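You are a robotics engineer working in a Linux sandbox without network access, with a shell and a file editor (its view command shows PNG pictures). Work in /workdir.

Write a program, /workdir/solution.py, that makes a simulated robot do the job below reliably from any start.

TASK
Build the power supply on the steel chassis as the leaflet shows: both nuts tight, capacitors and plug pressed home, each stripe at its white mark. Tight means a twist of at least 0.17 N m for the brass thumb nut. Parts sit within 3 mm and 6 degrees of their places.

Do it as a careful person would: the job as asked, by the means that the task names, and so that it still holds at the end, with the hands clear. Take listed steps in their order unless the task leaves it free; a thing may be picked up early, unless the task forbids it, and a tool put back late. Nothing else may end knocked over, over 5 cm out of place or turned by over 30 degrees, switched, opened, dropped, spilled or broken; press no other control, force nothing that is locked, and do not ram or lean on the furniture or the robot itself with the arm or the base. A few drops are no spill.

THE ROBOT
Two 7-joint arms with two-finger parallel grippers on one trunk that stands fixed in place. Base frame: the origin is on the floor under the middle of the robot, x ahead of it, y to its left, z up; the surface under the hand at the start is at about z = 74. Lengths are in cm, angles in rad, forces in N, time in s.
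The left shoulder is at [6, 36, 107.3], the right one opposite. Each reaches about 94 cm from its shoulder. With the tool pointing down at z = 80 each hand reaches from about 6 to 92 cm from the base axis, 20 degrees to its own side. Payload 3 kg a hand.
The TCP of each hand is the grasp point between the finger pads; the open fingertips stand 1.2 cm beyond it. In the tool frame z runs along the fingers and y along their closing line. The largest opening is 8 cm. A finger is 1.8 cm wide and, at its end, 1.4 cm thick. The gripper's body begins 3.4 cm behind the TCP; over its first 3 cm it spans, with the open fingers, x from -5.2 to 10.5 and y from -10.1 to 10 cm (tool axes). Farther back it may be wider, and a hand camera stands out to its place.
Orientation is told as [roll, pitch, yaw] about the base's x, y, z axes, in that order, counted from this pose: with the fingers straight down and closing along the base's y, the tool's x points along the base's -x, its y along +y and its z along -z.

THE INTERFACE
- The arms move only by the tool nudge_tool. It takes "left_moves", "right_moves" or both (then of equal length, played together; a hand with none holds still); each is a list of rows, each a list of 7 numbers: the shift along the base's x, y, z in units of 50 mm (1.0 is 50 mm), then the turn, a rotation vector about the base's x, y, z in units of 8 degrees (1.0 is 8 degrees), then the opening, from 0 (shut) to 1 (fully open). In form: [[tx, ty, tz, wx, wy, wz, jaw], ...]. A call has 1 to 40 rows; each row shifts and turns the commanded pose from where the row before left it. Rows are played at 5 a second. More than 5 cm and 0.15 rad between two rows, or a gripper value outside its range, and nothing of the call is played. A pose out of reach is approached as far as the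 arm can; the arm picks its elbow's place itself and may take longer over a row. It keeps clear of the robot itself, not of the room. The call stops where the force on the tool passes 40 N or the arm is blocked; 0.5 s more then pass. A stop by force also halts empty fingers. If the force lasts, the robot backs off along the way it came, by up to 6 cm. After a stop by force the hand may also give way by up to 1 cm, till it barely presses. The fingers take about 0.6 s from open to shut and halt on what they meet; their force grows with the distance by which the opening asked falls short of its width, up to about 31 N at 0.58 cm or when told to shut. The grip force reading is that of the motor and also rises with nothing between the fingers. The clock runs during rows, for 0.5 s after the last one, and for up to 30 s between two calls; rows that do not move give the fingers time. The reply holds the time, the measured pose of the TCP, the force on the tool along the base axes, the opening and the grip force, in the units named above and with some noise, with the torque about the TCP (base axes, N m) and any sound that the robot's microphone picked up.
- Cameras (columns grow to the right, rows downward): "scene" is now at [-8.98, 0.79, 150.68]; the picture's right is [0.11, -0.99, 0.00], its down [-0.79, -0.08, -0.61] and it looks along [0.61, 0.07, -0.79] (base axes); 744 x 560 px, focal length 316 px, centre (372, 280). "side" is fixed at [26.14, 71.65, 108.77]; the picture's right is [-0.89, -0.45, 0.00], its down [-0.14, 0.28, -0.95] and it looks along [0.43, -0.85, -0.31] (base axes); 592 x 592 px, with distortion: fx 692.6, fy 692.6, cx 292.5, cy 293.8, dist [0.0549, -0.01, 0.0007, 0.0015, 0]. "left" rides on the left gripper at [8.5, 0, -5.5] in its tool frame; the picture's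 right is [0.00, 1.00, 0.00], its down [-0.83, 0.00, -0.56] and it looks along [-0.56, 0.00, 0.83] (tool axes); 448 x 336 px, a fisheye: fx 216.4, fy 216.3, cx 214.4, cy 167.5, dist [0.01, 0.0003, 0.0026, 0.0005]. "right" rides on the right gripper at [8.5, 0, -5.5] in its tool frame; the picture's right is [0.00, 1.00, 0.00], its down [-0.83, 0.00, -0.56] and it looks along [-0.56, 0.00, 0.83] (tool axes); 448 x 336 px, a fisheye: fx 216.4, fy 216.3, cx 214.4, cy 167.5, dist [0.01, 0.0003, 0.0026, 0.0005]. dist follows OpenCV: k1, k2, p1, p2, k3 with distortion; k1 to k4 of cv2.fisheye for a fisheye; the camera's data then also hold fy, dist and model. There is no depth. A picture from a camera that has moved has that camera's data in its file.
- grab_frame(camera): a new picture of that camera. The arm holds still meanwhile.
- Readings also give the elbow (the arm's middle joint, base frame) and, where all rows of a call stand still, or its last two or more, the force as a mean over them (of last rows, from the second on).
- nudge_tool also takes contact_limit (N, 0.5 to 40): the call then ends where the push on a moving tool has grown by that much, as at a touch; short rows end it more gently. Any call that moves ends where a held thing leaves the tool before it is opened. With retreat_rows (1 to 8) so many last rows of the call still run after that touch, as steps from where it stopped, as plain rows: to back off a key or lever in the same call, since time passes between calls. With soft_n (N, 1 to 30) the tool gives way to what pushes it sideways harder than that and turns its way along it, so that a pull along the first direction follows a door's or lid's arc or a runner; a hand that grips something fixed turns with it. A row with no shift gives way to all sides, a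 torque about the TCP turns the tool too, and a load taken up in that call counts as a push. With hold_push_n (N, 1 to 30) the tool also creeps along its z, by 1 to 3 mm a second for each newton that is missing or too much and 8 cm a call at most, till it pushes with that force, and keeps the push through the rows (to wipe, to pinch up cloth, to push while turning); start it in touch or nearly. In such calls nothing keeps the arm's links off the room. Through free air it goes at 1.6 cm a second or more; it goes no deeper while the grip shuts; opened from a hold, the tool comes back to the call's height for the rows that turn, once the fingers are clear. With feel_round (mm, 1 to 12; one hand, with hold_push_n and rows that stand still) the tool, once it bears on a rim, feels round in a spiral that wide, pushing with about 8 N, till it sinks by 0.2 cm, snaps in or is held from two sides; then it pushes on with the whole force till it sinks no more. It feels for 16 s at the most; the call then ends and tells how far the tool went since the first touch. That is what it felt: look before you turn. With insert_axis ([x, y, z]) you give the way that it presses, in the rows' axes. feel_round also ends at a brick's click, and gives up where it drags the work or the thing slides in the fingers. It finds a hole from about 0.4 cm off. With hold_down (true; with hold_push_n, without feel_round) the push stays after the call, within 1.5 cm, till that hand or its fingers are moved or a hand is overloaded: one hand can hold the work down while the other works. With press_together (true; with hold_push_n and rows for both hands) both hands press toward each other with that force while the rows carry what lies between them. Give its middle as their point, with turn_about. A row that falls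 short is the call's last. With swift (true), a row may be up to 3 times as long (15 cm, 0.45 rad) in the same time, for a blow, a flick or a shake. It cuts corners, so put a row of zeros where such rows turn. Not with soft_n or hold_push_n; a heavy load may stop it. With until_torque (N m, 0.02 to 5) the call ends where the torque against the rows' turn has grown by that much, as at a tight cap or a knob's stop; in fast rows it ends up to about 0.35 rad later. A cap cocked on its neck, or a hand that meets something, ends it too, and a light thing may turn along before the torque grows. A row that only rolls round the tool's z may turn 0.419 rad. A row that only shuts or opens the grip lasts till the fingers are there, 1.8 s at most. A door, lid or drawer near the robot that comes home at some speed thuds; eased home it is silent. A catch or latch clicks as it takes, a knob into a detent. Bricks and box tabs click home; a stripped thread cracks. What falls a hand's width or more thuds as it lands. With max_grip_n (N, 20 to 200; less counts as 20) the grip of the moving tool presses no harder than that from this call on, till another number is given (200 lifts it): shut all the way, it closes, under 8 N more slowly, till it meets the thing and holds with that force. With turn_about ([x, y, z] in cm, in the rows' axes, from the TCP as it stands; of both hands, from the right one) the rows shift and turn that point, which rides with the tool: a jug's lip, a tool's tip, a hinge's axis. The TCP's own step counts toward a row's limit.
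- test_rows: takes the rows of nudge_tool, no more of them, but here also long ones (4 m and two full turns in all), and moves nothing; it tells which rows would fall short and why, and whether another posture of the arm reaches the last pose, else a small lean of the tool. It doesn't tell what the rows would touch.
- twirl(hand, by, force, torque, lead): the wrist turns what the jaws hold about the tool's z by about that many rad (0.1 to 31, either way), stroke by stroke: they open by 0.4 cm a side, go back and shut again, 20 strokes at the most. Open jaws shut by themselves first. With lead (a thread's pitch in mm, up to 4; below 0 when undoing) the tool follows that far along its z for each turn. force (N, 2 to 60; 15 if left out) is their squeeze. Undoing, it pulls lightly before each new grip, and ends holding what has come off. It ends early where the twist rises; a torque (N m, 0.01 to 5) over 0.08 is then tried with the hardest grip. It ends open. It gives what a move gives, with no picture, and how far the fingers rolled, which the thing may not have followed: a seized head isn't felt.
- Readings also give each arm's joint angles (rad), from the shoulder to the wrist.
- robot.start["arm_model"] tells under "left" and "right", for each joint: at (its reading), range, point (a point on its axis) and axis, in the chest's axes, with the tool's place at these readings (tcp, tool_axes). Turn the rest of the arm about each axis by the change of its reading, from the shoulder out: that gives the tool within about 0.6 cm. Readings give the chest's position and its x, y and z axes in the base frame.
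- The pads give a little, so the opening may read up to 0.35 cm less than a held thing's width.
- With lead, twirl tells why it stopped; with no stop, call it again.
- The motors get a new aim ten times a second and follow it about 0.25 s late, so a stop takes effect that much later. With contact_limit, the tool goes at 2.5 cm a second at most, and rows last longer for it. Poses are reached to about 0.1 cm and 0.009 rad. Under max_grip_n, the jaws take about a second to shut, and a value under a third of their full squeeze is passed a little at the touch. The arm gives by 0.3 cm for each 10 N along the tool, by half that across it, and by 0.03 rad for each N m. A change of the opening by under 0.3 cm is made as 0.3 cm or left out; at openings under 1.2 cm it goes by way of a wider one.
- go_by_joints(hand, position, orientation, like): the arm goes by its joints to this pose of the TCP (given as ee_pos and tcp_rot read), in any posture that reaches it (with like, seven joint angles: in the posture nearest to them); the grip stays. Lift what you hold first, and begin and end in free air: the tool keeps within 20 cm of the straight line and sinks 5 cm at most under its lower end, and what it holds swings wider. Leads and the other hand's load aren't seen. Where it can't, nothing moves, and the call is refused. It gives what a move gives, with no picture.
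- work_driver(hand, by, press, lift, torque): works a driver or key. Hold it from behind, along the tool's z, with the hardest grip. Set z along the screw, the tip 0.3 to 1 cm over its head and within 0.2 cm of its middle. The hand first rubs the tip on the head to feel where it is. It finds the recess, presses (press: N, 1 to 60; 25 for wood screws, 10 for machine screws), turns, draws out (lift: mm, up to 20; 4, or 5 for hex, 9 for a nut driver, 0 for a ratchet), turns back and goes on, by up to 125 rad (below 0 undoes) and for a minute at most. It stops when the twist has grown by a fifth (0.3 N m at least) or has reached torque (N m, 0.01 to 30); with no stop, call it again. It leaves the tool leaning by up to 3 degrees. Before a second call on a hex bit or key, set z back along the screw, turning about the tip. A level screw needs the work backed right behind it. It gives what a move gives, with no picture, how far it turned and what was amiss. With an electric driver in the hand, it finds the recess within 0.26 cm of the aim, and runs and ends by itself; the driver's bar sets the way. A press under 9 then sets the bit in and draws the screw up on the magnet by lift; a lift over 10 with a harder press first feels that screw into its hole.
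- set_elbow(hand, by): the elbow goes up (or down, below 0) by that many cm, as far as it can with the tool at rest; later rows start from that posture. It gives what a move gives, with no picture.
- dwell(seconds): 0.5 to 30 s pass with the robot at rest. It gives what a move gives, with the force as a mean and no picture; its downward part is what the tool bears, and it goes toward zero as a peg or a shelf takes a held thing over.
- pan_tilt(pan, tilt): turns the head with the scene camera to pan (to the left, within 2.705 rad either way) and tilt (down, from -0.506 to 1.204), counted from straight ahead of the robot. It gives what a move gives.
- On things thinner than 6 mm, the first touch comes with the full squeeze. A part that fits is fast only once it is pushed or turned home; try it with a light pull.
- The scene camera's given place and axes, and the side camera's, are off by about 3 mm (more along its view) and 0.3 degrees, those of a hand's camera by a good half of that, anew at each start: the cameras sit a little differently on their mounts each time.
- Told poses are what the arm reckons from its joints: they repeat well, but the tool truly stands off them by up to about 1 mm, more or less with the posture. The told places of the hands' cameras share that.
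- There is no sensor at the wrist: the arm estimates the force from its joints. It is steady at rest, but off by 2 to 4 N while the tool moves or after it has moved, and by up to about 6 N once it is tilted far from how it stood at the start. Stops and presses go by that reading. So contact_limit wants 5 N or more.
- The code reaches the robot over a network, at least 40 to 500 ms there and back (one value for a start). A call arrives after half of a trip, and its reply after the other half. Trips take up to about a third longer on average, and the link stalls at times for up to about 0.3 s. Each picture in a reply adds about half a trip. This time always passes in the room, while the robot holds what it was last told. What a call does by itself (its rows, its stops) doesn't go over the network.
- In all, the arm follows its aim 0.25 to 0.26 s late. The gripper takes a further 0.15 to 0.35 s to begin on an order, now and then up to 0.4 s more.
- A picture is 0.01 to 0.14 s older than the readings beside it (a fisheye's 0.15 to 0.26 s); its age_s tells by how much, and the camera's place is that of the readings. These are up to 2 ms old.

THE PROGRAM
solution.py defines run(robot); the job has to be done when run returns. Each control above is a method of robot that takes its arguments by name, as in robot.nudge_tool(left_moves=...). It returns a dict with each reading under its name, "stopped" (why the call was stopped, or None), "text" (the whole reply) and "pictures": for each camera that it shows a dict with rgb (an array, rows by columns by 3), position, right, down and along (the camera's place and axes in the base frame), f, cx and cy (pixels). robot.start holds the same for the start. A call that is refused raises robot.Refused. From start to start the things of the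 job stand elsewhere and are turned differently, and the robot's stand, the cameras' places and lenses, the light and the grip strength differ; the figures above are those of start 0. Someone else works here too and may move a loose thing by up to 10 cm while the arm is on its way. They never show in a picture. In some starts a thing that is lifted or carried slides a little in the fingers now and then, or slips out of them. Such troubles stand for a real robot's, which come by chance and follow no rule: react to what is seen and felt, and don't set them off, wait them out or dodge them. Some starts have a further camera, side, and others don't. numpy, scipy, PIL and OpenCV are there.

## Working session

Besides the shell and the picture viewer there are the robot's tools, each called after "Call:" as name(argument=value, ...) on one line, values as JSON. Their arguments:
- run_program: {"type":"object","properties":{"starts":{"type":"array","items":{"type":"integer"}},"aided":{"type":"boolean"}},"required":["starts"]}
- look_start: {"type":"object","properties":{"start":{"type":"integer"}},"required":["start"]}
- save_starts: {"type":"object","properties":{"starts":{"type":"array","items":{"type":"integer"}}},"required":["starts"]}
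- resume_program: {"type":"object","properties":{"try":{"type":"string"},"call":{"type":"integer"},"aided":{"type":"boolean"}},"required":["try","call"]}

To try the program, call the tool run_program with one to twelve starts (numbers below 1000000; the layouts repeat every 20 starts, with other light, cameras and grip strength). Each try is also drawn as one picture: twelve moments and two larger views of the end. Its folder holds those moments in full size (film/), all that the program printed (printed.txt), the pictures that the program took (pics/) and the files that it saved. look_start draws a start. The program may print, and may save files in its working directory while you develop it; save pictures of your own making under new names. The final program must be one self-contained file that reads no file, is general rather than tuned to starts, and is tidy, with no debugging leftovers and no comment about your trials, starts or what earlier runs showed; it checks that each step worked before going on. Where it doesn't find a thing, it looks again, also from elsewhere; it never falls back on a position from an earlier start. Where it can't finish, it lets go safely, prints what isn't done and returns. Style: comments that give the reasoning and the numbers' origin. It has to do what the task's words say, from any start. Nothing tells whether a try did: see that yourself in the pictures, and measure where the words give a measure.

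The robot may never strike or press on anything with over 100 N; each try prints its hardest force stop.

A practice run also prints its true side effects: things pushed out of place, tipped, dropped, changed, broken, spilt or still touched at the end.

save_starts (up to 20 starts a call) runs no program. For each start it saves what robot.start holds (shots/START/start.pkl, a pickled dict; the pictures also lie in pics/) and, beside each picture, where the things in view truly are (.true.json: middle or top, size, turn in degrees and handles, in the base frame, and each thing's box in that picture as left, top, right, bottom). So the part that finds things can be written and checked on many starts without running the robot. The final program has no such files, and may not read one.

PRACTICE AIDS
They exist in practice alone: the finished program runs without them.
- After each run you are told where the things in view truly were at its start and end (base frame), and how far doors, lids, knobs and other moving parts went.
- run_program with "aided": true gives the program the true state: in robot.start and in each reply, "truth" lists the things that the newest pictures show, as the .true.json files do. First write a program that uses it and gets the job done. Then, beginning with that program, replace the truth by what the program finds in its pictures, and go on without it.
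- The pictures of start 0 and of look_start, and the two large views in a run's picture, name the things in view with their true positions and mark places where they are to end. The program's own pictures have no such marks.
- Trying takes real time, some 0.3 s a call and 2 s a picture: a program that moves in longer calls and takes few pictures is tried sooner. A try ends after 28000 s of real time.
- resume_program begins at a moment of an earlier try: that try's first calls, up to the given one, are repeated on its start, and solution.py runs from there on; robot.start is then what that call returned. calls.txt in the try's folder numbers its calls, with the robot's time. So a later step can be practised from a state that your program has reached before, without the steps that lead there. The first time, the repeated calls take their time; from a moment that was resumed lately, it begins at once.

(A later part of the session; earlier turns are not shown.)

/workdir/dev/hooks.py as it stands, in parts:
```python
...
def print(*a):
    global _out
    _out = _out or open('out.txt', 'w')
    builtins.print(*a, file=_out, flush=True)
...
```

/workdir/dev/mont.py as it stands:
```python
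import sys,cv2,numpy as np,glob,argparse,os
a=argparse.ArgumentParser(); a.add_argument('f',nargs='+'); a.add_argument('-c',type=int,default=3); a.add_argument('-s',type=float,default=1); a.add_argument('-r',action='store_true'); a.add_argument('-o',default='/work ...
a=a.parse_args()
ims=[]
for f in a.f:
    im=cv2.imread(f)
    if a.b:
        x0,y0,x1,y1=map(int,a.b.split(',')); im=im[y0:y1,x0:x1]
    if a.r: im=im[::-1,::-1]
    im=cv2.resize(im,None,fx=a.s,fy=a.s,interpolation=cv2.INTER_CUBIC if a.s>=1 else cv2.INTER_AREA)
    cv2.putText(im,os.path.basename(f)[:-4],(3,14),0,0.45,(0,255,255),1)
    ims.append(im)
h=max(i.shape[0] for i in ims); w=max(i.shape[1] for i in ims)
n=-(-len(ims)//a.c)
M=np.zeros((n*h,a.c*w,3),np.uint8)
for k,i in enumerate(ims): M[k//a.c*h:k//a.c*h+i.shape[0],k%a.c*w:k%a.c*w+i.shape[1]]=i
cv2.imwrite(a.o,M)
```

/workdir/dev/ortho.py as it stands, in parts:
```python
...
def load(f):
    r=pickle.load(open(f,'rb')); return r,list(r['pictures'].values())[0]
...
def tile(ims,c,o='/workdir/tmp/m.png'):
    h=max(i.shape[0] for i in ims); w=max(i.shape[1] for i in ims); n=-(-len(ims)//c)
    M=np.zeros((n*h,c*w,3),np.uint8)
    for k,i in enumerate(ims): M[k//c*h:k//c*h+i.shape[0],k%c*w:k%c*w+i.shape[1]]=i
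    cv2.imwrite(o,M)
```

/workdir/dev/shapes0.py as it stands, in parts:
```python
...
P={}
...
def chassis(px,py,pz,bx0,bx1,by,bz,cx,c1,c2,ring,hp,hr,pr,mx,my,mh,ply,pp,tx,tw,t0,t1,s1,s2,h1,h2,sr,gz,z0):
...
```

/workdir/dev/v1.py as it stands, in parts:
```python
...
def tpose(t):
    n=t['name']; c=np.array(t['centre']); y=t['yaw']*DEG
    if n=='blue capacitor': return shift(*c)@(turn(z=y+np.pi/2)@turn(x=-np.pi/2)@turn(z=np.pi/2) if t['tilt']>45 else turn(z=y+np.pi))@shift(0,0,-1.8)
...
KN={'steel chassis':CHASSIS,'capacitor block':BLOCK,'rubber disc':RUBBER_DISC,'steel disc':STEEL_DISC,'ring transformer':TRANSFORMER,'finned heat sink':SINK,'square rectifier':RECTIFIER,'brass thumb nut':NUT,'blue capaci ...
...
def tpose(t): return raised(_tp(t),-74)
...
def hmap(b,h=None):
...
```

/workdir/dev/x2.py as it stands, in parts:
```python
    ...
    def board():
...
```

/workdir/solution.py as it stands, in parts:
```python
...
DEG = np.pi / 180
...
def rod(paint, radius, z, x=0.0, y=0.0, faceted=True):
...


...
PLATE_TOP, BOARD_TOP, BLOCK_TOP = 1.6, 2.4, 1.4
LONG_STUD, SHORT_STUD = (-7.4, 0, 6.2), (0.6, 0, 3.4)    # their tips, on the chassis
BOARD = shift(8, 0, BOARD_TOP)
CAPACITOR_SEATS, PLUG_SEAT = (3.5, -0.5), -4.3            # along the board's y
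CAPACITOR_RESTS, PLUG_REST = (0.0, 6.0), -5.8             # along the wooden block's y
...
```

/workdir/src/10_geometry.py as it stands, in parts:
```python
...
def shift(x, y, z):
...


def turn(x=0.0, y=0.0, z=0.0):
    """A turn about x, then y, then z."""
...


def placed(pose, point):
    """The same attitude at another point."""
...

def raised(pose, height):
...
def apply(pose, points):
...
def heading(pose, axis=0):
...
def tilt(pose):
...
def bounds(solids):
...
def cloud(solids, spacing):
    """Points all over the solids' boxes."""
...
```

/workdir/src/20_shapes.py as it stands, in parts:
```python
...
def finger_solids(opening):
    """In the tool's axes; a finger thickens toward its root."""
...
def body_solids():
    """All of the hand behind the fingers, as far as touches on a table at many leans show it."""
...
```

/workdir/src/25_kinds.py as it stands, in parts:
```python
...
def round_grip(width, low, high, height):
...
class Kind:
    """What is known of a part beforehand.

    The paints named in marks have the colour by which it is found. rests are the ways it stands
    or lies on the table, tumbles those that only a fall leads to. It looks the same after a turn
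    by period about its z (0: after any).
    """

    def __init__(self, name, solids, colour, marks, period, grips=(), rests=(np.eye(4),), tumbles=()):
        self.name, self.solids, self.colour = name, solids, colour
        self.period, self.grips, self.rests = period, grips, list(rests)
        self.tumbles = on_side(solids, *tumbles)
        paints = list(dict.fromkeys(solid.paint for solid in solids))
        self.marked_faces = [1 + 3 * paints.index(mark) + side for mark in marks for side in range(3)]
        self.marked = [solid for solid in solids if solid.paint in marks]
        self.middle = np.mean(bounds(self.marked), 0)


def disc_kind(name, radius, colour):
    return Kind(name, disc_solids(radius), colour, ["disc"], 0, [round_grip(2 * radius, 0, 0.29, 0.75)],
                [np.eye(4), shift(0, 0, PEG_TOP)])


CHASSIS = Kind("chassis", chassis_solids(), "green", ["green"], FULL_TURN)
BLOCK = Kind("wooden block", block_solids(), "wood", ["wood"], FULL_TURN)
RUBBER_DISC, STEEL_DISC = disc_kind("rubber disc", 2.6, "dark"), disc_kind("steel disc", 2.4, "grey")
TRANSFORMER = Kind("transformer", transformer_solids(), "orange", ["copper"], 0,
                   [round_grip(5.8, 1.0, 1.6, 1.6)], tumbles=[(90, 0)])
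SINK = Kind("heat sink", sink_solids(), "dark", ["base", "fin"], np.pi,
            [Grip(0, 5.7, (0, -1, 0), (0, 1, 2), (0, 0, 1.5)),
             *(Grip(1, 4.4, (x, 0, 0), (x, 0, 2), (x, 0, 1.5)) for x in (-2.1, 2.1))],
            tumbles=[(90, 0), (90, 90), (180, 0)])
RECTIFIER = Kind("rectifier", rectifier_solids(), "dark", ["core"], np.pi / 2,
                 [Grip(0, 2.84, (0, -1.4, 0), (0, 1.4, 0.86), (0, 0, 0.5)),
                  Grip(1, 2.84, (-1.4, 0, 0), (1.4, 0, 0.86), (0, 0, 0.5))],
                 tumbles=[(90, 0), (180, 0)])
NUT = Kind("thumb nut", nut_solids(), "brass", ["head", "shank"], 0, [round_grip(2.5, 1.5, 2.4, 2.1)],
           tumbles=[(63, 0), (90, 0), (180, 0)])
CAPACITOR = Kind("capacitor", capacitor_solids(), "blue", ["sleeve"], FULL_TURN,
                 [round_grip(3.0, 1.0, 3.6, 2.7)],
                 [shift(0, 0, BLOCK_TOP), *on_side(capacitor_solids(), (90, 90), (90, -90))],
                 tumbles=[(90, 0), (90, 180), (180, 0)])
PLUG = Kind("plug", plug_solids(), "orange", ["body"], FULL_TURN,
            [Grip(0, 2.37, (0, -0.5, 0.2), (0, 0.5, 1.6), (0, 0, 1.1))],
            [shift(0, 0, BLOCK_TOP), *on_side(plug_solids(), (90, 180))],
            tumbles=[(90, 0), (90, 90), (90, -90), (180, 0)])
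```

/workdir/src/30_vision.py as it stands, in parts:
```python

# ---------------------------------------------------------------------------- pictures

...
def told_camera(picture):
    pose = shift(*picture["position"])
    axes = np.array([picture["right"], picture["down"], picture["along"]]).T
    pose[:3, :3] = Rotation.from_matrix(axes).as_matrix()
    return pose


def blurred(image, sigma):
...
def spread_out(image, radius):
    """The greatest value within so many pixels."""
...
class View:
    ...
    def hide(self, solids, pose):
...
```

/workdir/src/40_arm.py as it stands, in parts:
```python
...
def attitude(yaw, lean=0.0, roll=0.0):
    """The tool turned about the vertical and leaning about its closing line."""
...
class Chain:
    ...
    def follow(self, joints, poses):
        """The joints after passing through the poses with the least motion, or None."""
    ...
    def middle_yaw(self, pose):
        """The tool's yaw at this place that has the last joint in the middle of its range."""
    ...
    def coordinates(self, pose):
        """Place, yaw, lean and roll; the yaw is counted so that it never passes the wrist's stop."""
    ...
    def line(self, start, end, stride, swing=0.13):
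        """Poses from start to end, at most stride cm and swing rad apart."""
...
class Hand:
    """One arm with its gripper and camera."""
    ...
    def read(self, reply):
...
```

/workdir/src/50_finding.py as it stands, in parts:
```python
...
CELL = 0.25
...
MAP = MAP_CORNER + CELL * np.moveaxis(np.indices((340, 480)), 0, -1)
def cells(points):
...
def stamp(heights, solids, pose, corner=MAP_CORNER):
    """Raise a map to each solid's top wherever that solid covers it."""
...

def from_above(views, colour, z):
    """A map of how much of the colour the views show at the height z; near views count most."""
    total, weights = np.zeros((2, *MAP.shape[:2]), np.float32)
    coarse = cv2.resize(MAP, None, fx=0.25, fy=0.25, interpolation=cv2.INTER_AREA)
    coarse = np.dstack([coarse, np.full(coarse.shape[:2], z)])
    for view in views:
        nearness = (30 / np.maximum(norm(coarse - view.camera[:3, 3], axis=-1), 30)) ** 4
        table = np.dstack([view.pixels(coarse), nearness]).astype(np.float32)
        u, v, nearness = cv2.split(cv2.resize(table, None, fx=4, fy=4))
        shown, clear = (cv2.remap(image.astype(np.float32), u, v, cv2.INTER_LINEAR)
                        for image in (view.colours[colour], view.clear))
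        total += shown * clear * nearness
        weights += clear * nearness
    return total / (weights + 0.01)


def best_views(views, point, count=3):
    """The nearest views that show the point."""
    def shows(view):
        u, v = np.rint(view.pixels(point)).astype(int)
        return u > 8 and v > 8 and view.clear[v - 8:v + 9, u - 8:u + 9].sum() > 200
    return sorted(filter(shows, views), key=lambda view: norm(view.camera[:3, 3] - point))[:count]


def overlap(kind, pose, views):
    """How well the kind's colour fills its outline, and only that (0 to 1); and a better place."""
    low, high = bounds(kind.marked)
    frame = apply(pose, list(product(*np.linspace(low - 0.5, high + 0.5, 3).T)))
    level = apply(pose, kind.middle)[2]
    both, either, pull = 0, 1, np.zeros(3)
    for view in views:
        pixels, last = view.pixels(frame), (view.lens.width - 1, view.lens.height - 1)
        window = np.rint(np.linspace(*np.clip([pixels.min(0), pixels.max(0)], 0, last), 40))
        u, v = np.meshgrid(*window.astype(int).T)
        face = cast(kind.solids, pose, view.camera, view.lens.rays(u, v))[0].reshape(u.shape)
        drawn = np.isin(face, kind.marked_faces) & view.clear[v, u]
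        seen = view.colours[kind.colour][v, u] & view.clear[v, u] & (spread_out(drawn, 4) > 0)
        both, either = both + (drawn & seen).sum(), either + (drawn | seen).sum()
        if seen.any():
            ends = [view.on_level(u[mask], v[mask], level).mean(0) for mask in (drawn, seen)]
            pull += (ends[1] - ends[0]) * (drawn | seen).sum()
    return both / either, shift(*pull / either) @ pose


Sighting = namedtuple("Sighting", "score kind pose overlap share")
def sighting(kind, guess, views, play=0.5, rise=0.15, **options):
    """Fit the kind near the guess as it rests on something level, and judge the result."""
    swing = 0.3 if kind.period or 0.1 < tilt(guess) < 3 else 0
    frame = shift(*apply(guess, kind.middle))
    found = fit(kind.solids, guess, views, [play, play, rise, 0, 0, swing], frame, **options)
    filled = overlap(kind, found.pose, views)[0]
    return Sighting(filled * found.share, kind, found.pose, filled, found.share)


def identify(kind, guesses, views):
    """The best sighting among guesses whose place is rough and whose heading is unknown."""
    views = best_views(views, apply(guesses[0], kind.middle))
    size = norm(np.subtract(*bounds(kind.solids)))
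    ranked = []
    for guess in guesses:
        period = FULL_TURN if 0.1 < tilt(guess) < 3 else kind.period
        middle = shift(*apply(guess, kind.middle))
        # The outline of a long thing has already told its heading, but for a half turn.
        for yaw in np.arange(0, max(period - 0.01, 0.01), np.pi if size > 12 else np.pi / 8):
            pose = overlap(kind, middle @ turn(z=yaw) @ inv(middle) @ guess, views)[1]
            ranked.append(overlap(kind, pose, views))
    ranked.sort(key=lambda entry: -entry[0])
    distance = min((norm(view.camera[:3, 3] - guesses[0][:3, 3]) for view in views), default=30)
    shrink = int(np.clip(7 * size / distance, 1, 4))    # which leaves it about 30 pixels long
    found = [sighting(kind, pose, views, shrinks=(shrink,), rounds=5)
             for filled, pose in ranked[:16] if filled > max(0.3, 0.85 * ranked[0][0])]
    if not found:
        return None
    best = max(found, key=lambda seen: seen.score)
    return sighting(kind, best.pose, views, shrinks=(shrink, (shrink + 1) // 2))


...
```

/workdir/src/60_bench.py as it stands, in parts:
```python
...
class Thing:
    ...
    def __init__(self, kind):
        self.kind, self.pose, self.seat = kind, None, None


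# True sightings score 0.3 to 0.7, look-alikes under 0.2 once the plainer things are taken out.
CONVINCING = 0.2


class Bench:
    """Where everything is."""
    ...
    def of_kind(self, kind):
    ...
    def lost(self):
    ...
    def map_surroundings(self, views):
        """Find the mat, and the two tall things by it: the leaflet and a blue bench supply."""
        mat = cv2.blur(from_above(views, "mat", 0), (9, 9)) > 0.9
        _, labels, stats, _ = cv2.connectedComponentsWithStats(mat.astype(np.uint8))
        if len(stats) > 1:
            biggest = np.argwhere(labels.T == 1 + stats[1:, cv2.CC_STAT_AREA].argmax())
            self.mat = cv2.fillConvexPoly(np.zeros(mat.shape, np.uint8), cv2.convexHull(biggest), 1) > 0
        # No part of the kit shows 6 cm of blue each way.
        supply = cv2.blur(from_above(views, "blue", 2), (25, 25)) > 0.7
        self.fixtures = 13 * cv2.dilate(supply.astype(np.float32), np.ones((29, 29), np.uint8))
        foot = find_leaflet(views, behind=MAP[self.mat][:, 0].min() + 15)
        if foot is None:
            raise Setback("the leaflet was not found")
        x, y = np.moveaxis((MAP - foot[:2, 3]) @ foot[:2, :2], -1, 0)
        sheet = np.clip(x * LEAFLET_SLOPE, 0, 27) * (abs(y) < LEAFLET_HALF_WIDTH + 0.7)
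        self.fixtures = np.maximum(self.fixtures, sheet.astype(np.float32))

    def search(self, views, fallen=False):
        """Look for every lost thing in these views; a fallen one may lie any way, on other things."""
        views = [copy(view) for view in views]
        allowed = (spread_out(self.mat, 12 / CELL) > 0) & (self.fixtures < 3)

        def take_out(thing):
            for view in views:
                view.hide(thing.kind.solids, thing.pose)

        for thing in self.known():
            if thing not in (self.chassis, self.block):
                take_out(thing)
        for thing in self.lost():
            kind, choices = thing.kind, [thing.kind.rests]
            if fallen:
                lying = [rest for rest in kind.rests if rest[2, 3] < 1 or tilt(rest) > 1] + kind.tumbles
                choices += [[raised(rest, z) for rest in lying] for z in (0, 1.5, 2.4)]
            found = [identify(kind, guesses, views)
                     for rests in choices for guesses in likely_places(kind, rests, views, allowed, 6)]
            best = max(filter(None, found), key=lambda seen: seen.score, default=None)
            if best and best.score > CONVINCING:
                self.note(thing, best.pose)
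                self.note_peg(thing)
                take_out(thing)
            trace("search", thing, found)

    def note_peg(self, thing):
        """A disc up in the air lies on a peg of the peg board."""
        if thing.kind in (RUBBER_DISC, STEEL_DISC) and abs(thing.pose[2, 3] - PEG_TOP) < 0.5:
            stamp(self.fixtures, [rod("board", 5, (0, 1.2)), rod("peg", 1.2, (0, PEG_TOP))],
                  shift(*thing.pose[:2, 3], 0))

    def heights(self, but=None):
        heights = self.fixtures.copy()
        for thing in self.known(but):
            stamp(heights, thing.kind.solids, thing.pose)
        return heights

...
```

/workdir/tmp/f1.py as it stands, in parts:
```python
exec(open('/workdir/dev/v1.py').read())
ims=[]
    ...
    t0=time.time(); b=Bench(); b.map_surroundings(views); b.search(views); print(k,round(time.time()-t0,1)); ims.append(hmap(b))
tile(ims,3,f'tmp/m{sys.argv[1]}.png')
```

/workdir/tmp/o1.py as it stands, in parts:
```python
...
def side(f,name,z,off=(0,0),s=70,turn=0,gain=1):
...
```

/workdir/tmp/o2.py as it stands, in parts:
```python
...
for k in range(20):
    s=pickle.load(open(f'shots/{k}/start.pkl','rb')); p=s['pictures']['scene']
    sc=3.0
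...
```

```bash
cd /workdir && python3 - <<'E'
s=open('src/50_finding.py').read()
a=s.index('def best_views'); b=s.index('def overlap')
s=s[:a]+'''def shown_share(view, kind, pose):
    """How much of the thing lies in the clear part of the view."""
    pixels = view.pixels(apply(pose, list(product(*np.linspace(*bounds(kind.marked), 4).T))))
    return cv2.remap(view.clear.astype(np.float32), pixels[None].astype(np.float32), None, 0).mean()


def best_views(views, kind, pose, count=3):
    """The views that show most pixels of the thing."""
    def size(view):
        return shown_share(view, kind, pose) / norm(view.camera[:3, 3] - apply(pose, kind.middle))
    return [view for view in sorted(views, key=size)[-count:] if shown_share(view, kind, pose) > 0.4]


'''+s[b:]
s=s.replace("best_views(views, apply(guesses[0], kind.middle))","best_views(views, kind, guesses[0])")
s=s.replace("Sighting(filled * found.share, kind","Sighting(filled * found.share / kind.usual_match, kind")
s=s.replace('''and judge the result."""''','''and score it: 1 is as usual."""''')
open('src/50_finding.py','w').write(s)
s=open('src/25_kinds.py').read()
s=s.replace("colour, marks, period, grips=(), rests=(np.eye(4),), tumbles=()):","colour, marks, usual_match, period,\n                 grips=(), rests=(np.eye(4),), tumbles=()):")
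s=s.replace("self.name, self.solids, self.colour = name, solids, colour","self.name, self.solids, self.colour, self.usual_match = name, solids, colour, usual_match")
s=s.replace("by which it is found. rests are the ways it stands\n    or lies","by which it is found; usual_match is how well\n    its drawing tends to match a picture. rests are the ways it stands or lies")
for a,m in [('["disc"], ',.6),('["green"], ',.45),('["wood"], ',.65),('["copper"], ',.32),('["base", "fin"], ',.65),('["core"], ',.45),('["head", "shank"], ',.5),('["sleeve"], ',.4),('["body"], ',.45)]: s=s.replace(a,a+f'{m}, ')
s=s.replace("round_grip(2.5, 1.5, 2.4, 2.1)","round_grip(2.5, 1.5, 2.4, 2.35)")
open('src/25_kinds.py','w').write(s)
s=open('src/60_bench.py').read()
s=s.replace('''# True sightings score 0.3 to 0.7, look-alikes under 0.2 once the plainer things are taken out.
CONVINCING = 0.2''','''CONVINCING = 0.55    # true sightings score over 0.7, look-alikes under 0.5''')
s=s.replace('''                view.hide(thing.kind.solids, thing.pose)
''','''                view.hide(thing.kind.solids + thing.peg(), thing.pose)
''')
s=s.replace("                self.note_peg(thing)\n","                stamp(self.fixtures, thing.peg(), thing.pose)\n")
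a=s.index('    def note_peg'); b=s.index('    def heights')
s=s[:a]+s[b:]
s=s.replace('''kind, None, None
''','''kind, None, None

    def peg(self):
        """A loose disc up in the air lies on a peg of the peg board: that peg and its share of board."""
        on_peg = self.kind in (RUBBER_DISC, STEEL_DISC) and abs(self.pose[2, 3] - PEG_TOP) < 0.4
        return [rod("board", 5, (-PEG_TOP, -1)), rod("peg", 1.2, (-1, 0))] if on_peg else []
''')
s=s.replace("        self.fixtures = np.maximum(self.fixtures, sheet.astype(np.float32))\n","        self.fixtures = np.maximum(self.fixtures, sheet.astype(np.float32))\n        return foot\n")
open('src/60_bench.py','w').write(s)
E
cat > src/70_planning.py <<'E'


# ---------------------------------------------------------------------------- planning

@lru_cache(maxsize=None)
def hand_points(shut, opened):
    """Points on the fingers from one opening to the other, and on the rest of the hand."""
    return cloud(finger_solids(shut) + finger_solids(opened), 0.65), cloud(body_solids(), 1.3)


class Room:
    """How high the bench is everywhere, with a margin. A hand that is clear of that is also
    clear all the way up, and all the way down to there."""

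    def __init__(self, bench, but=None):
        self.heights = bench.heights(but)
        # Off the mat lie the neighbours' leads and cardboard, up to 1.3 cm high.
        self.for_body = spread_out(np.maximum(self.heights, 1.3 * ~bench.mat), 3) + 0.25
        self.for_fingers = spread_out(self.heights, 1) + 0.12

    @staticmethod
    def depth(heights, points, poses):
        points = points @ poses[:, :3, :3].transpose(0, 2, 1) + poses[:, None, :3, 3]
        return (heights[cells(points)] - points[..., 2]).max(1)

    def lack(self, poses, shut, opened, load=None):
        """By how much the hand, with the points of its load, is too low at each of the poses."""
        poses = np.reshape(poses, (-1, 4, 4))
        fingers, body = hand_points(round(shut, 1), round(opened, 1))
        fingers = fingers if load is None else np.vstack([fingers, load])
        return np.maximum(self.depth(self.for_fingers, fingers, poses),
                          self.depth(self.for_body, body, poses))

    def free_spots(self, mat, count):
        """The places on the mat that are farthest from everything, within easy reach."""
        free = cv2.distanceTransform((self.heights <= 0).astype(np.uint8), cv2.DIST_L2, 5) * CELL
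        inland = cv2.distanceTransform(mat.astype(np.uint8), cv2.DIST_L2, 5) * CELL
        worth = np.minimum(free, 12) - 0.08 * norm(MAP - [48, -8], axis=-1) - 99 * (inland < 4)
        worth[free < 3.5] = -99
        for _ in range(count):
            cell = np.unravel_index(worth.argmax(), worth.shape)
            if worth[cell] > -50:
                yield shift(*MAP[cell], 0)
            worth[norm(MAP - MAP[cell], axis=-1) < 9] = -99


def holds(kind, pose, leans):
    """The ways to grip a part as it rests, with a level closing line: grip and tool pose."""
    for grip in kind.grips:
        if grip.axis is not None:
            level = abs(pose[2, grip.axis]) < 0.3
            yaws = heading(pose, grip.axis) + np.array([-0.5, 0.5]) * np.pi if level else []
        elif abs(pose[2, 2]) > 0.99:
            yaws = heading(pose) + np.arange(24) * FULL_TURN / 24
        else:
            yaws = heading(pose, 2) + np.array([0, np.pi])
        for yaw, lean in product(yaws, leans):
            yield grip, placed(attitude(yaw, lean * DEG), apply(pose, grip.point))


def bite(grip, held):
    """How far the gripped faces reach in under the pads; held is the part's pose in the tool's axes."""
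    x, _, z = apply(held, list(product(*map(np.unique, np.linspace(grip.low, grip.high, 7).T)))).T
    return np.minimum(0.9 - abs(x), np.minimum(1.2 - z, z + 0.8)).max()


def lean_and_roll(pose):
    return np.arctan2(pose[2, 0], -pose[2, 2]), np.arcsin(np.clip(pose[2, 1], -1, 1))


def strain(hand, room, poses):
    """How awkward the arm stands at the poses, which it passes in turn; inf where it cannot."""
    chain, cost = hand.chain, 0.0
    joints, last = chain.rest, chain.tool
    for pose in poses:
        joints, last = chain.follow(joints, chain.line(last, pose, 8, 0.3)), pose
        if joints is None:
            return np.inf
        to_stop = np.minimum(joints - chain.limits[:, 0], chain.limits[:, 1] - joints)
        to_stop[3] = min(to_stop[3], joints[3] - 0.5)      # a straight elbow cannot feel or steer
        wrist = chain.forward(joints)[1][5]
        shell = wrist + 7.5 * np.array([[0, 0, -1], [1, 0, 0], [0.7, 0, -0.7], [0, -0.7, -0.7]])
        if to_stop.min() < 0.2 or (room.for_body[cells(shell)] > shell[:, 2]).any():
            return np.inf
        cost += (0.15 / to_stop).sum() + (norm((wrist - chain.points[0])[:2]) / 65) ** 4
    return cost


Move = namedtuple("Move", "cost hand grip gap pick goal")

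UPRIGHT, LEANS = (0,), range(-35, 56, 5)     # farther, camera or socket would touch the table
RELEASE_GAP = 0.35


def carries(room, kind, pose, goals, leans, drop=0.0):
    """Every grip by which a part can go from its pose to one of the goals, the best first.

    It may be let go by drop above the goal.
    """
    moves = []
    for grip, pick in holds(kind, pose, leans):
        lean, roll = lean_and_roll((goals @ inv(pose) @ pick).transpose(1, 2, 0))
        some = (abs(roll) < 0.3) & (-39 * DEG < lean) & (lean < 56 * DEG)
        if not some.any():
            continue
        # The fingers come down with a good gap to the part if that costs no height.
        lift, gap = min((max(room.lack(pick, grip.width, grip.width + 2 * gap)[0], 0) - 0.1 * gap, gap)
                        for gap in (0.8, 0.35))
        pick = raised(pick, lift + 0.1 * gap)
        enough = min(0.45, 0.5 * (grip.high[2] - grip.low[2]))
        if bite(grip, inv(pick) @ pose) < enough:
            continue
        places = goals[some] @ inv(pose) @ pick
        lacks = room.lack(places, grip.width, grip.width + 2 * RELEASE_GAP)
        for goal, place, lack, end_lean in zip(goals[some], places, lacks, lean[some]):
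            held = inv(raised(place, max(lack - drop, 0))) @ goal
            depth = bite(grip, held)
            if depth >= enough:
                cost = 3 * (0.9 - depth) + lift + max(lack - drop, 0) - gap
                cost += abs(lean_and_roll(pick)[0]) + abs(end_lean)
                moves.append(Move(cost, None, grip, gap, pose @ inv(held), goal))
    return sorted(moves, key=lambda move: move.cost)


def best_move(hands, room, pose, moves):
    """The move and hand that do best when the arm's posture is counted in, or None."""
    def rough_cost(hand, move):
        """The wrist's turn and the reach, which are quick to tell."""
        ends = move.pick, move.goal @ inv(pose) @ move.pick
        twist = [hand.chain.coordinates(end)[3] - hand.chain.middle_yaw(end) for end in ends]
        reach = [norm(end[:2, 3] - hand.chain.points[0, :2]) for end in ends]
        return move.cost + 0.08 * np.square(twist).sum() + (max(reach) / 75) ** 4 + 0.5 * hand.parked

    best, ranked = None, sorted(product(hands, moves), key=lambda pair: rough_cost(*pair))
    for number, (hand, move) in enumerate(ranked[:60]):
        ends = move.pick, move.goal @ inv(pose) @ move.pick
        cost = rough_cost(hand, move) + strain(hand, room, ends)
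        if cost < (best.cost if best else np.inf):
            best = move._replace(cost=cost, hand=hand)
        if best and number > 6:
            break
    return best


# Where a part is to go: its pose on a base (None for the table), how far above that it first
# meets a stud or the holes, and how it gets from there into place.
Seat = namedtuple("Seat", "base pose entry way")


def ways_round(pose, period):
    return np.array([pose @ turn(z=yaw) for yaw in np.arange(0, FULL_TURN - 0.01, period or np.pi / 12)])


class Planner:
    """Chooses the next move that brings a part nearer to its seat on the chassis."""

    def __init__(self, bench, hands, part, seat):
        self.bench, self.hands, self.kind, self.seat = bench, hands, part.kind, seat
        self.room = Room(bench, but=part)

    def best(self, pose, seats, leans):
        """The best move to any of the seats, each given with its poses; and that seat."""
        found = []
        for seat, goals in seats:
            drop = 0.65 if self.kind in (RUBBER_DISC, STEEL_DISC) else 0
            moves = carries(self.room, self.kind, pose, goals, leans, drop)
            found.append((best_move(self.hands, self.room, pose, moves), seat))
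        return min((pair for pair in found if pair[0]), key=lambda pair: pair[0].cost, default=None)

    def on_table(self, rests, spots):
        return [(Seat(None, None, 0, "lay"), ways_round(spot, 0) @ rest)
                for spot in self.room.free_spots(self.bench.mat, spots) for rest in rests]

    def stands(self):
        """Where the part can stand upright; one with pins only in the block's holes."""
        if self.kind not in (CAPACITOR, PLUG):
            return self.on_table([np.eye(4)], 3)
        block = self.bench.block
        rests, period = ((PLUG_REST,), FULL_TURN) if self.kind is PLUG else (CAPACITOR_RESTS, 0)
        rests = [shift(0, y, BLOCK_TOP) for y in rests]
        return [(Seat(block, rest, 0.7, "stand"), ways_round(block.pose @ rest, period)) for rest in rests
                if self.room.heights[cells((block.pose @ rest)[:3, 3])] < BLOCK_TOP + 1]

    def forward(self, pose):
        """A move to the seat; for a part that is not upright, one that rights it by a quarter turn."""
        if tilt(pose) < 0.3:
            goals = ways_round(self.seat.base.pose @ self.seat.pose, self.kind.period)
            return self.best(pose, [(self.seat, goals)], UPRIGHT)
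        if tilt(pose) < 1.8:
            return self.best(pose, self.stands(), LEANS)
        sides = [rest for rest in self.kind.rests + self.kind.tumbles if 1.3 < tilt(rest) < 1.8]
        return self.best(pose, self.on_table(sides, 2), LEANS)

    def sideways(self, pose):
        """A move to a free spot, and a heading there, from which the part can go forward."""
        rest = min(self.kind.rests + self.kind.tumbles, key=lambda rest: norm(rest[2, :3] - pose[2, :3]))
        for seat, goals in self.on_table([rest], 4) if tilt(pose) > 0.3 else self.stands():
            onward = [(self.forward(goal), goal) for goal in goals[::2]]
            onward = sorted((plan[0].cost, number, goal) for number, (plan, goal) in enumerate(onward) if plan)
            for count in (3, len(onward)) if onward else ():
                plan = self.best(pose, [(seat, np.array([goal for *_, goal in onward[:count]]))], LEANS[1::2])
                if plan:
                    return plan
        return None

    def next_move(self, pose):
        return self.forward(pose) or self.sideways(pose)


def steps(chassis):
    """The leaflet's steps 2 to 9: what goes where on the chassis."""
    def on_stud(stud, z, way="thread"):
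        return Seat(chassis, shift(*stud[:2], z), stud[2] - z, way)

    def on_board(y):
        return Seat(chassis, BOARD @ shift(0, y, 0), 0.7, "press")

    return [(RUBBER_DISC, on_stud(LONG_STUD, PLATE_TOP)), (TRANSFORMER, on_stud(LONG_STUD, 1.9)),
            (RUBBER_DISC, on_stud(LONG_STUD, 4.9)), (STEEL_DISC, on_stud(LONG_STUD, 5.2)),
            (SINK, on_stud(SHORT_STUD, PLATE_TOP)), (RECTIFIER, on_stud(SHORT_STUD, 1.8)),
            # The low nut goes first: the palm that turns it sweeps over the long stud.
            (NUT, on_stud(SHORT_STUD, 2.7, "screw")), (NUT, on_stud(LONG_STUD, 5.5, "screw")),
            *((CAPACITOR, on_board(y)) for y in CAPACITOR_SEATS), (PLUG, on_board(PLUG_SEAT))]
E
cat > tmp/p1.py <<'E'
exec(open('/workdir/dev/v1.py').read())
class R: pass
def truthbench(k):
    s=pickle.load(open(f'shots/{k}/start.pkl','rb')); r=R(); r.start=s; T={}
    for f in glob.glob(f'shots/{k}/pics/*.true.json'):
        for t in json.load(open(f))['things']: T[t['name'],tuple(t['centre'])]=t
    b=Bench()
    for t in T.values():
        if t['name'] in KN: [x for x in b.lost() if x.kind is KN[t['name']]][0].pose=tpose(t)
    for x in b.things: stamp(b.fixtures,x.peg(),x.pose)
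    # mat, leaflet, supply from the scene picture
    p=s['pictures']['scene']; P=np.dstack([MAP,np.full(MAP.shape[:2],74.)])-p['position']; c=P@np.array([p['right'],p['down'],p['along']]).T
    im=cv2.remap(blurred(p['rgb'].astype(np.float32),.5),(p['cx']+p['f']*c[...,0]/c[...,2]).astype(np.float32),(p['cy']+p['f']*c[...,1]/c[...,2]).astype(np.float32),1)+1
    w=np.median(im[cells(apply(b.chassis.pose,[[-3,y,0] for y in np.arange(-3,3,.3)]))],0); im/=w; sm=blurred(im,1.5); rg=sm[...,0]/sm[...,1]; bg=sm[...,2]/sm[...,1]
    maps={'mat':(rg<.92)&(rg>.72)&(bg>.92)&(bg<1.2),'blue':(bg>1.2)&(rg<.9),'light':np.log(im[...,1])*1.5,'grey':(abs(rg-1)<.1)}
    globals()['from_above']=lambda v,c,z: maps[c].astype(np.float32)
    fx=b.fixtures; foot=b.map_surroundings([]); b.fixtures=np.maximum(b.fixtures,fx)
    hands=[Hand(r,'left'),Hand(r,'right')]
    for h in hands: h.parked=True
    return b,hands,foot,T
def simulate(b,hands):
    out=[]
    for kind,seat in steps(b.chassis):
        part=min([t for t in b.of_kind(kind) if t.seat is None],key=lambda t:tilt(t.pose)); o=kind.name[:4]+':'
        for i in range(5):
            pl=Planner(b,hands,part,seat).next_move(part.pose)
            if not pl: o+='FAIL'; break
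            m,s=pl; place=m.goal@inv(part.pose)@m.pick; H=inv(m.pick)@part.pose
            for h in hands: h.parked=h is not m.hand
            le=[round(lean_and_roll(x)[0]/DEG) for x in (m.pick,place)]
            o+=m.hand.side[0].upper()+(s.way[0] if s is not seat else '')+(f'{le}' if any(le) else '')+(f'g{kind.grips.index(m.grip)}' if kind is SINK else '')+(f'b{bite(m.grip,H):.1f}' if bite(m.grip,H)<.68 else '')+('n' if m.gap<.5 else '')
            part.pose=m.goal
            if s is seat: break
        part.seat=seat.pose; part.pose=b.chassis.pose@seat.pose; out.append(o)
    return out
if __name__=='__main__':
  ims=[]
  for k in map(int,sys.argv[2:]):
    b,hands,foot,T=truthbench(k); ims.append(hmap(b)); t0=time.time()
    print(k,*simulate(b,hands),round(time.time()-t0))
  tile(ims,5,f'tmp/m{sys.argv[1]}.png')
E
python3 tmp/p1.py 0 $(seq 0 9) > tmp/a0.txt 2>&1 & cd /workdir; python3 tmp/p1.py 1 $(seq 10 19) > tmp/a1.txt 2>&1; wait; cat tmp/a0.txt tmp/a1.txt; python3 dev/mont.py tmp/m0.png tmp/m1.png -c 1 -s .65
```

```text
0 rubb:Lb0.6 tran:L rubb:L stee:L heat:Lg1 rect:FAIL thum:L thum:L capa:RlRs[55, -35]b0.6R capa:RlRs[55, -35]b0.6R plug:Rb0.6 7
1 rubb:Lb0.6 tran:L rubb:L stee:L heat:Lg1 rect:R thum:R thum:R capa:R capa:RlRs[55, -35]b0.6R plug:FAIL 6
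2 rubb:Lb0.6 tran:L rubb:L stee:L heat:Lg1 rect:L thum:L thum:L capa:Rl[20, 20]nRs[55, -35]b0.6R capa:RlRs[55, -35]b0.6R plug:FAIL 4
3 rubb:Lb0.6 tran:Ll[-10, -10]L rubb:L stee:L heat:Lg2 rect:L thum:L thum:L capa:R capa:RlRs[55, -35]b0.6R plug:FAIL 13
4 rubb:Lb0.6 tran:L rubb:L stee:L heat:Lg1 rect:R thum:R thum:Rl[-10, -10]R capa:R capa:RlRs[55, -35]b0.6R plug:FAIL 13
5 rubb:Lb0.6 tran:L rubb:L stee:L heat:Rg1 rect:R thum:R thum:Rl[10, 10]R capa:RlRs[55, -35]b0.5R capa:RlRs[55, -35]b0.5R plug:R 14
6 rubb:Lb0.6 tran:L rubb:L stee:L heat:Lg1 rect:L thum:L thum:L capa:L capa:L plug:FAIL 4
7 rubb:Lb0.6 tran:L rubb:L stee:L heat:Rg2 rect:R thum:R thum:R capa:FAIL capa:Rs[55, -35]b0.6R plug:R 5
8 rubb:Lb0.6 tran:L rubb:L stee:L heat:Rg1 rect:R thum:R thum:R capa:R capa:R plug:FAIL 4
9 rubb:Lb0.6 tran:L rubb:L stee:L heat:Lg1 rect:R thum:Rl[-10, -10]R thum:R capa:Rl[40, 40]b0.7Rs[55, -35]b0.6R capa:FAIL plug:FAIL 15
10 rubb:Lb0.6 tran:L rubb:L stee:L heat:Lg2 rect:L thum:L thum:L capa:R capa:RlRs[55, -35]b0.6R plug:FAIL 4
11 rubb:Lb0.6 tran:L rubb:L stee:L heat:Rg1 rect:R thum:R thum:R capa:Rl[20, 20]Rs[55, -35]b0.6R capa:RlRs[55, -35]b0.6R plug:FAIL 5
12 rubb:Lb0.6 tran:Ll[-10, -10]L rubb:L stee:L heat:Lg1 rect:L thum:L thum:L capa:L capa:RlLs[55, -35]b0.6L plug:FAIL 13
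13 rubb:Rb0.6 tran:R rubb:R stee:R heat:Rg2 rect:R thum:R thum:R capa:R capa:Rl[-20, -20]Rs[55, -35]b0.6R plug:FAIL 6
14 rubb:Lb0.6 tran:L rubb:L stee:L heat:Rg2 rect:R thum:R thum:R capa:RlRs[55, -35]b0.6R capa:RlRs[55, -35]b0.6R plug:R 7
15 rubb:Lb0.6 tran:L rubb:L stee:L heat:Ll[10, 10]g2Lg2 rect:L thum:L thum:L capa:Rl[40, 40]Ls[55, -35]b0.6L capa:RlLs[55, -35]b0.6L plug:FAIL 5
16 rubb:Lb0.6 tran:L rubb:L stee:L heat:Lg1 rect:R thum:R thum:R capa:R capa:R plug:FAIL 3
17 rubb:Lb0.6 tran:L rubb:L stee:L heat:Lg1 rect:R thum:R thum:Rl[10, 10]R capa:Rl[10, 10]Rs[55, -35]b0.6R capa:RlRs[55, -35]b0.6R plug:FAIL 15
18 rubb:Lb0.6 tran:Ll[-10, -10]L rubb:L stee:L heat:Lg2 rect:FAIL thum:L thum:L capa:FAIL capa:Rl[30, 30]Rs[55, -35]b0.6R plug:R 13
19 rubb:Ll[10, 10]b0.7Lb0.2 tran:Ll[-10, -10]L rubb:L stee:L heat:Lg2 rect:L thum:L thum:L capa:FAIL capa:FAIL plug:FAIL 27
```

View /workdir/tmp/m.png

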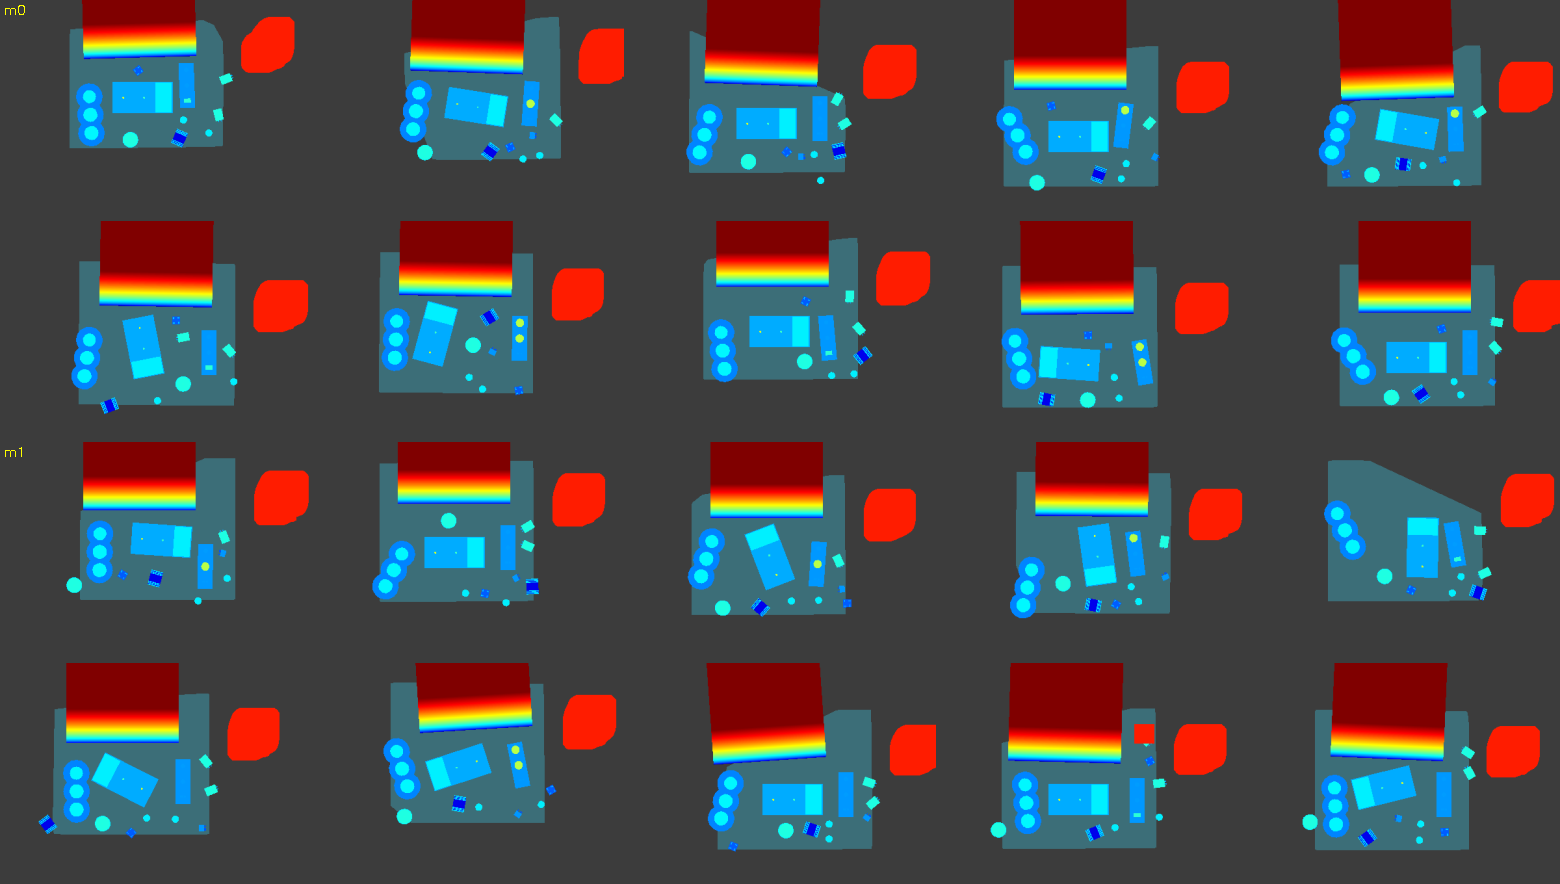

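```bash
cd /workdir && cat > tmp/p2.py <<'E'
__name__='x'; exec(open('/workdir/tmp/p1.py').read())
for k in range(20):
    b,hands,foot,T=truthbench(k)
    o=[(t['name'][:18],t['centre'],t.get('size'),t.get('yaw')) for t in T.values() if t['name'] not in KN and not any(w in t['name'] for w in ('banana','peg board','mailer'))]
    if k in (0,7,9,18,19,2,13,17,4): print(k,foot[:2,3],round(heading(foot)/DEG),o,[(t.kind.name[:3],apply(t.pose,t.kind.middle)[:2].round(1),round(heading(t.pose,2 if tilt(t.pose)>1 else 0)/DEG)) for t in b.things if t.kind in (CAPACITOR,RECTIFIER)])
E
python3 tmp/p2.py
```

```text
0 [77.75  6.  ] 2 [] [('cap', array([ 69.5, -27. ]), 111), ('cap', array([ 55.7, -24.1]), 13), ('rec', array([72.7,  6.7]), -143)]
2 [67.25  7.25] -2 [('leaflet', [76.0, 5.9, 87.3], [42.0, 19.3, 26.5], -92.0)] [('cap', array([ 61.7, -22.2]), 150), ('cap', array([ 52.3, -25. ]), -58), ('rec', array([41.4, -2.8]), -133)]
4 [61.75  2.25] 2 [('leaflet', [71.1, 2.1, 87.3], [42.0, 19.3, 26.5], -88.0)] [('cap', array([ 56.2, -19.7]), -88), ('cap', array([ 56.9, -29.3]), -57), ('rec', array([32.9, 22.2]), 12)]
7 [74.5   2.75] 0 [] [('cap', array([ 70.9, -26.9]), -3), ('cap', array([ 58.4, -30.5]), 41), ('rec', array([ 68.9, -10. ]), -115)]
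9 [64.5  -4.25] 0 [('leaflet', [73.2, -4.5, 87.3], [42.0, 19.3, 26.5], -90.0)] [('cap', array([ 60.9, -35.9]), -100), ('cap', array([ 51.1, -35.2]), 41), ('rec', array([ 58.4, -14.6]), -161)]
13 [71.25  0.  ] 0 [] [('cap', array([ 62.9, -16.1]), -83), ('cap', array([ 61.5, -27.9]), -9), ('rec', array([37.4, -9.4]), -119)]
17 [62.25  3.75] 4 [('leaflet', [71.9, 4.4, 87.3], [42.0, 19.3, 26.5], -87.0)] [('cap', array([ 53.9, -34.4]), 71), ('cap', array([ 46. , -35.9]), 130), ('rec', array([29.3, 17.9]), 69)]
18 [61.75 10.5 ] -2 [('leaflet', [70.9, 9.5, 87.3], [42.0, 19.3, 26.5], -91.0)] [('cap', array([ 70.3, -20.6]), 46), ('cap', array([ 53.6, -25.9]), 97), ('rec', array([ 62.1, -22.4]), -62)]
19 [63.   6.5] -2 [('leaflet', [72.8, 5.8, 87.3], [42.0, 19.3, 26.5], -92.0)] [('cap', array([ 65.4, -24.8]), -123), ('cap', array([ 57.5, -25.3]), -151), ('rec', array([ 34.8, -15.8]), 3)]
```

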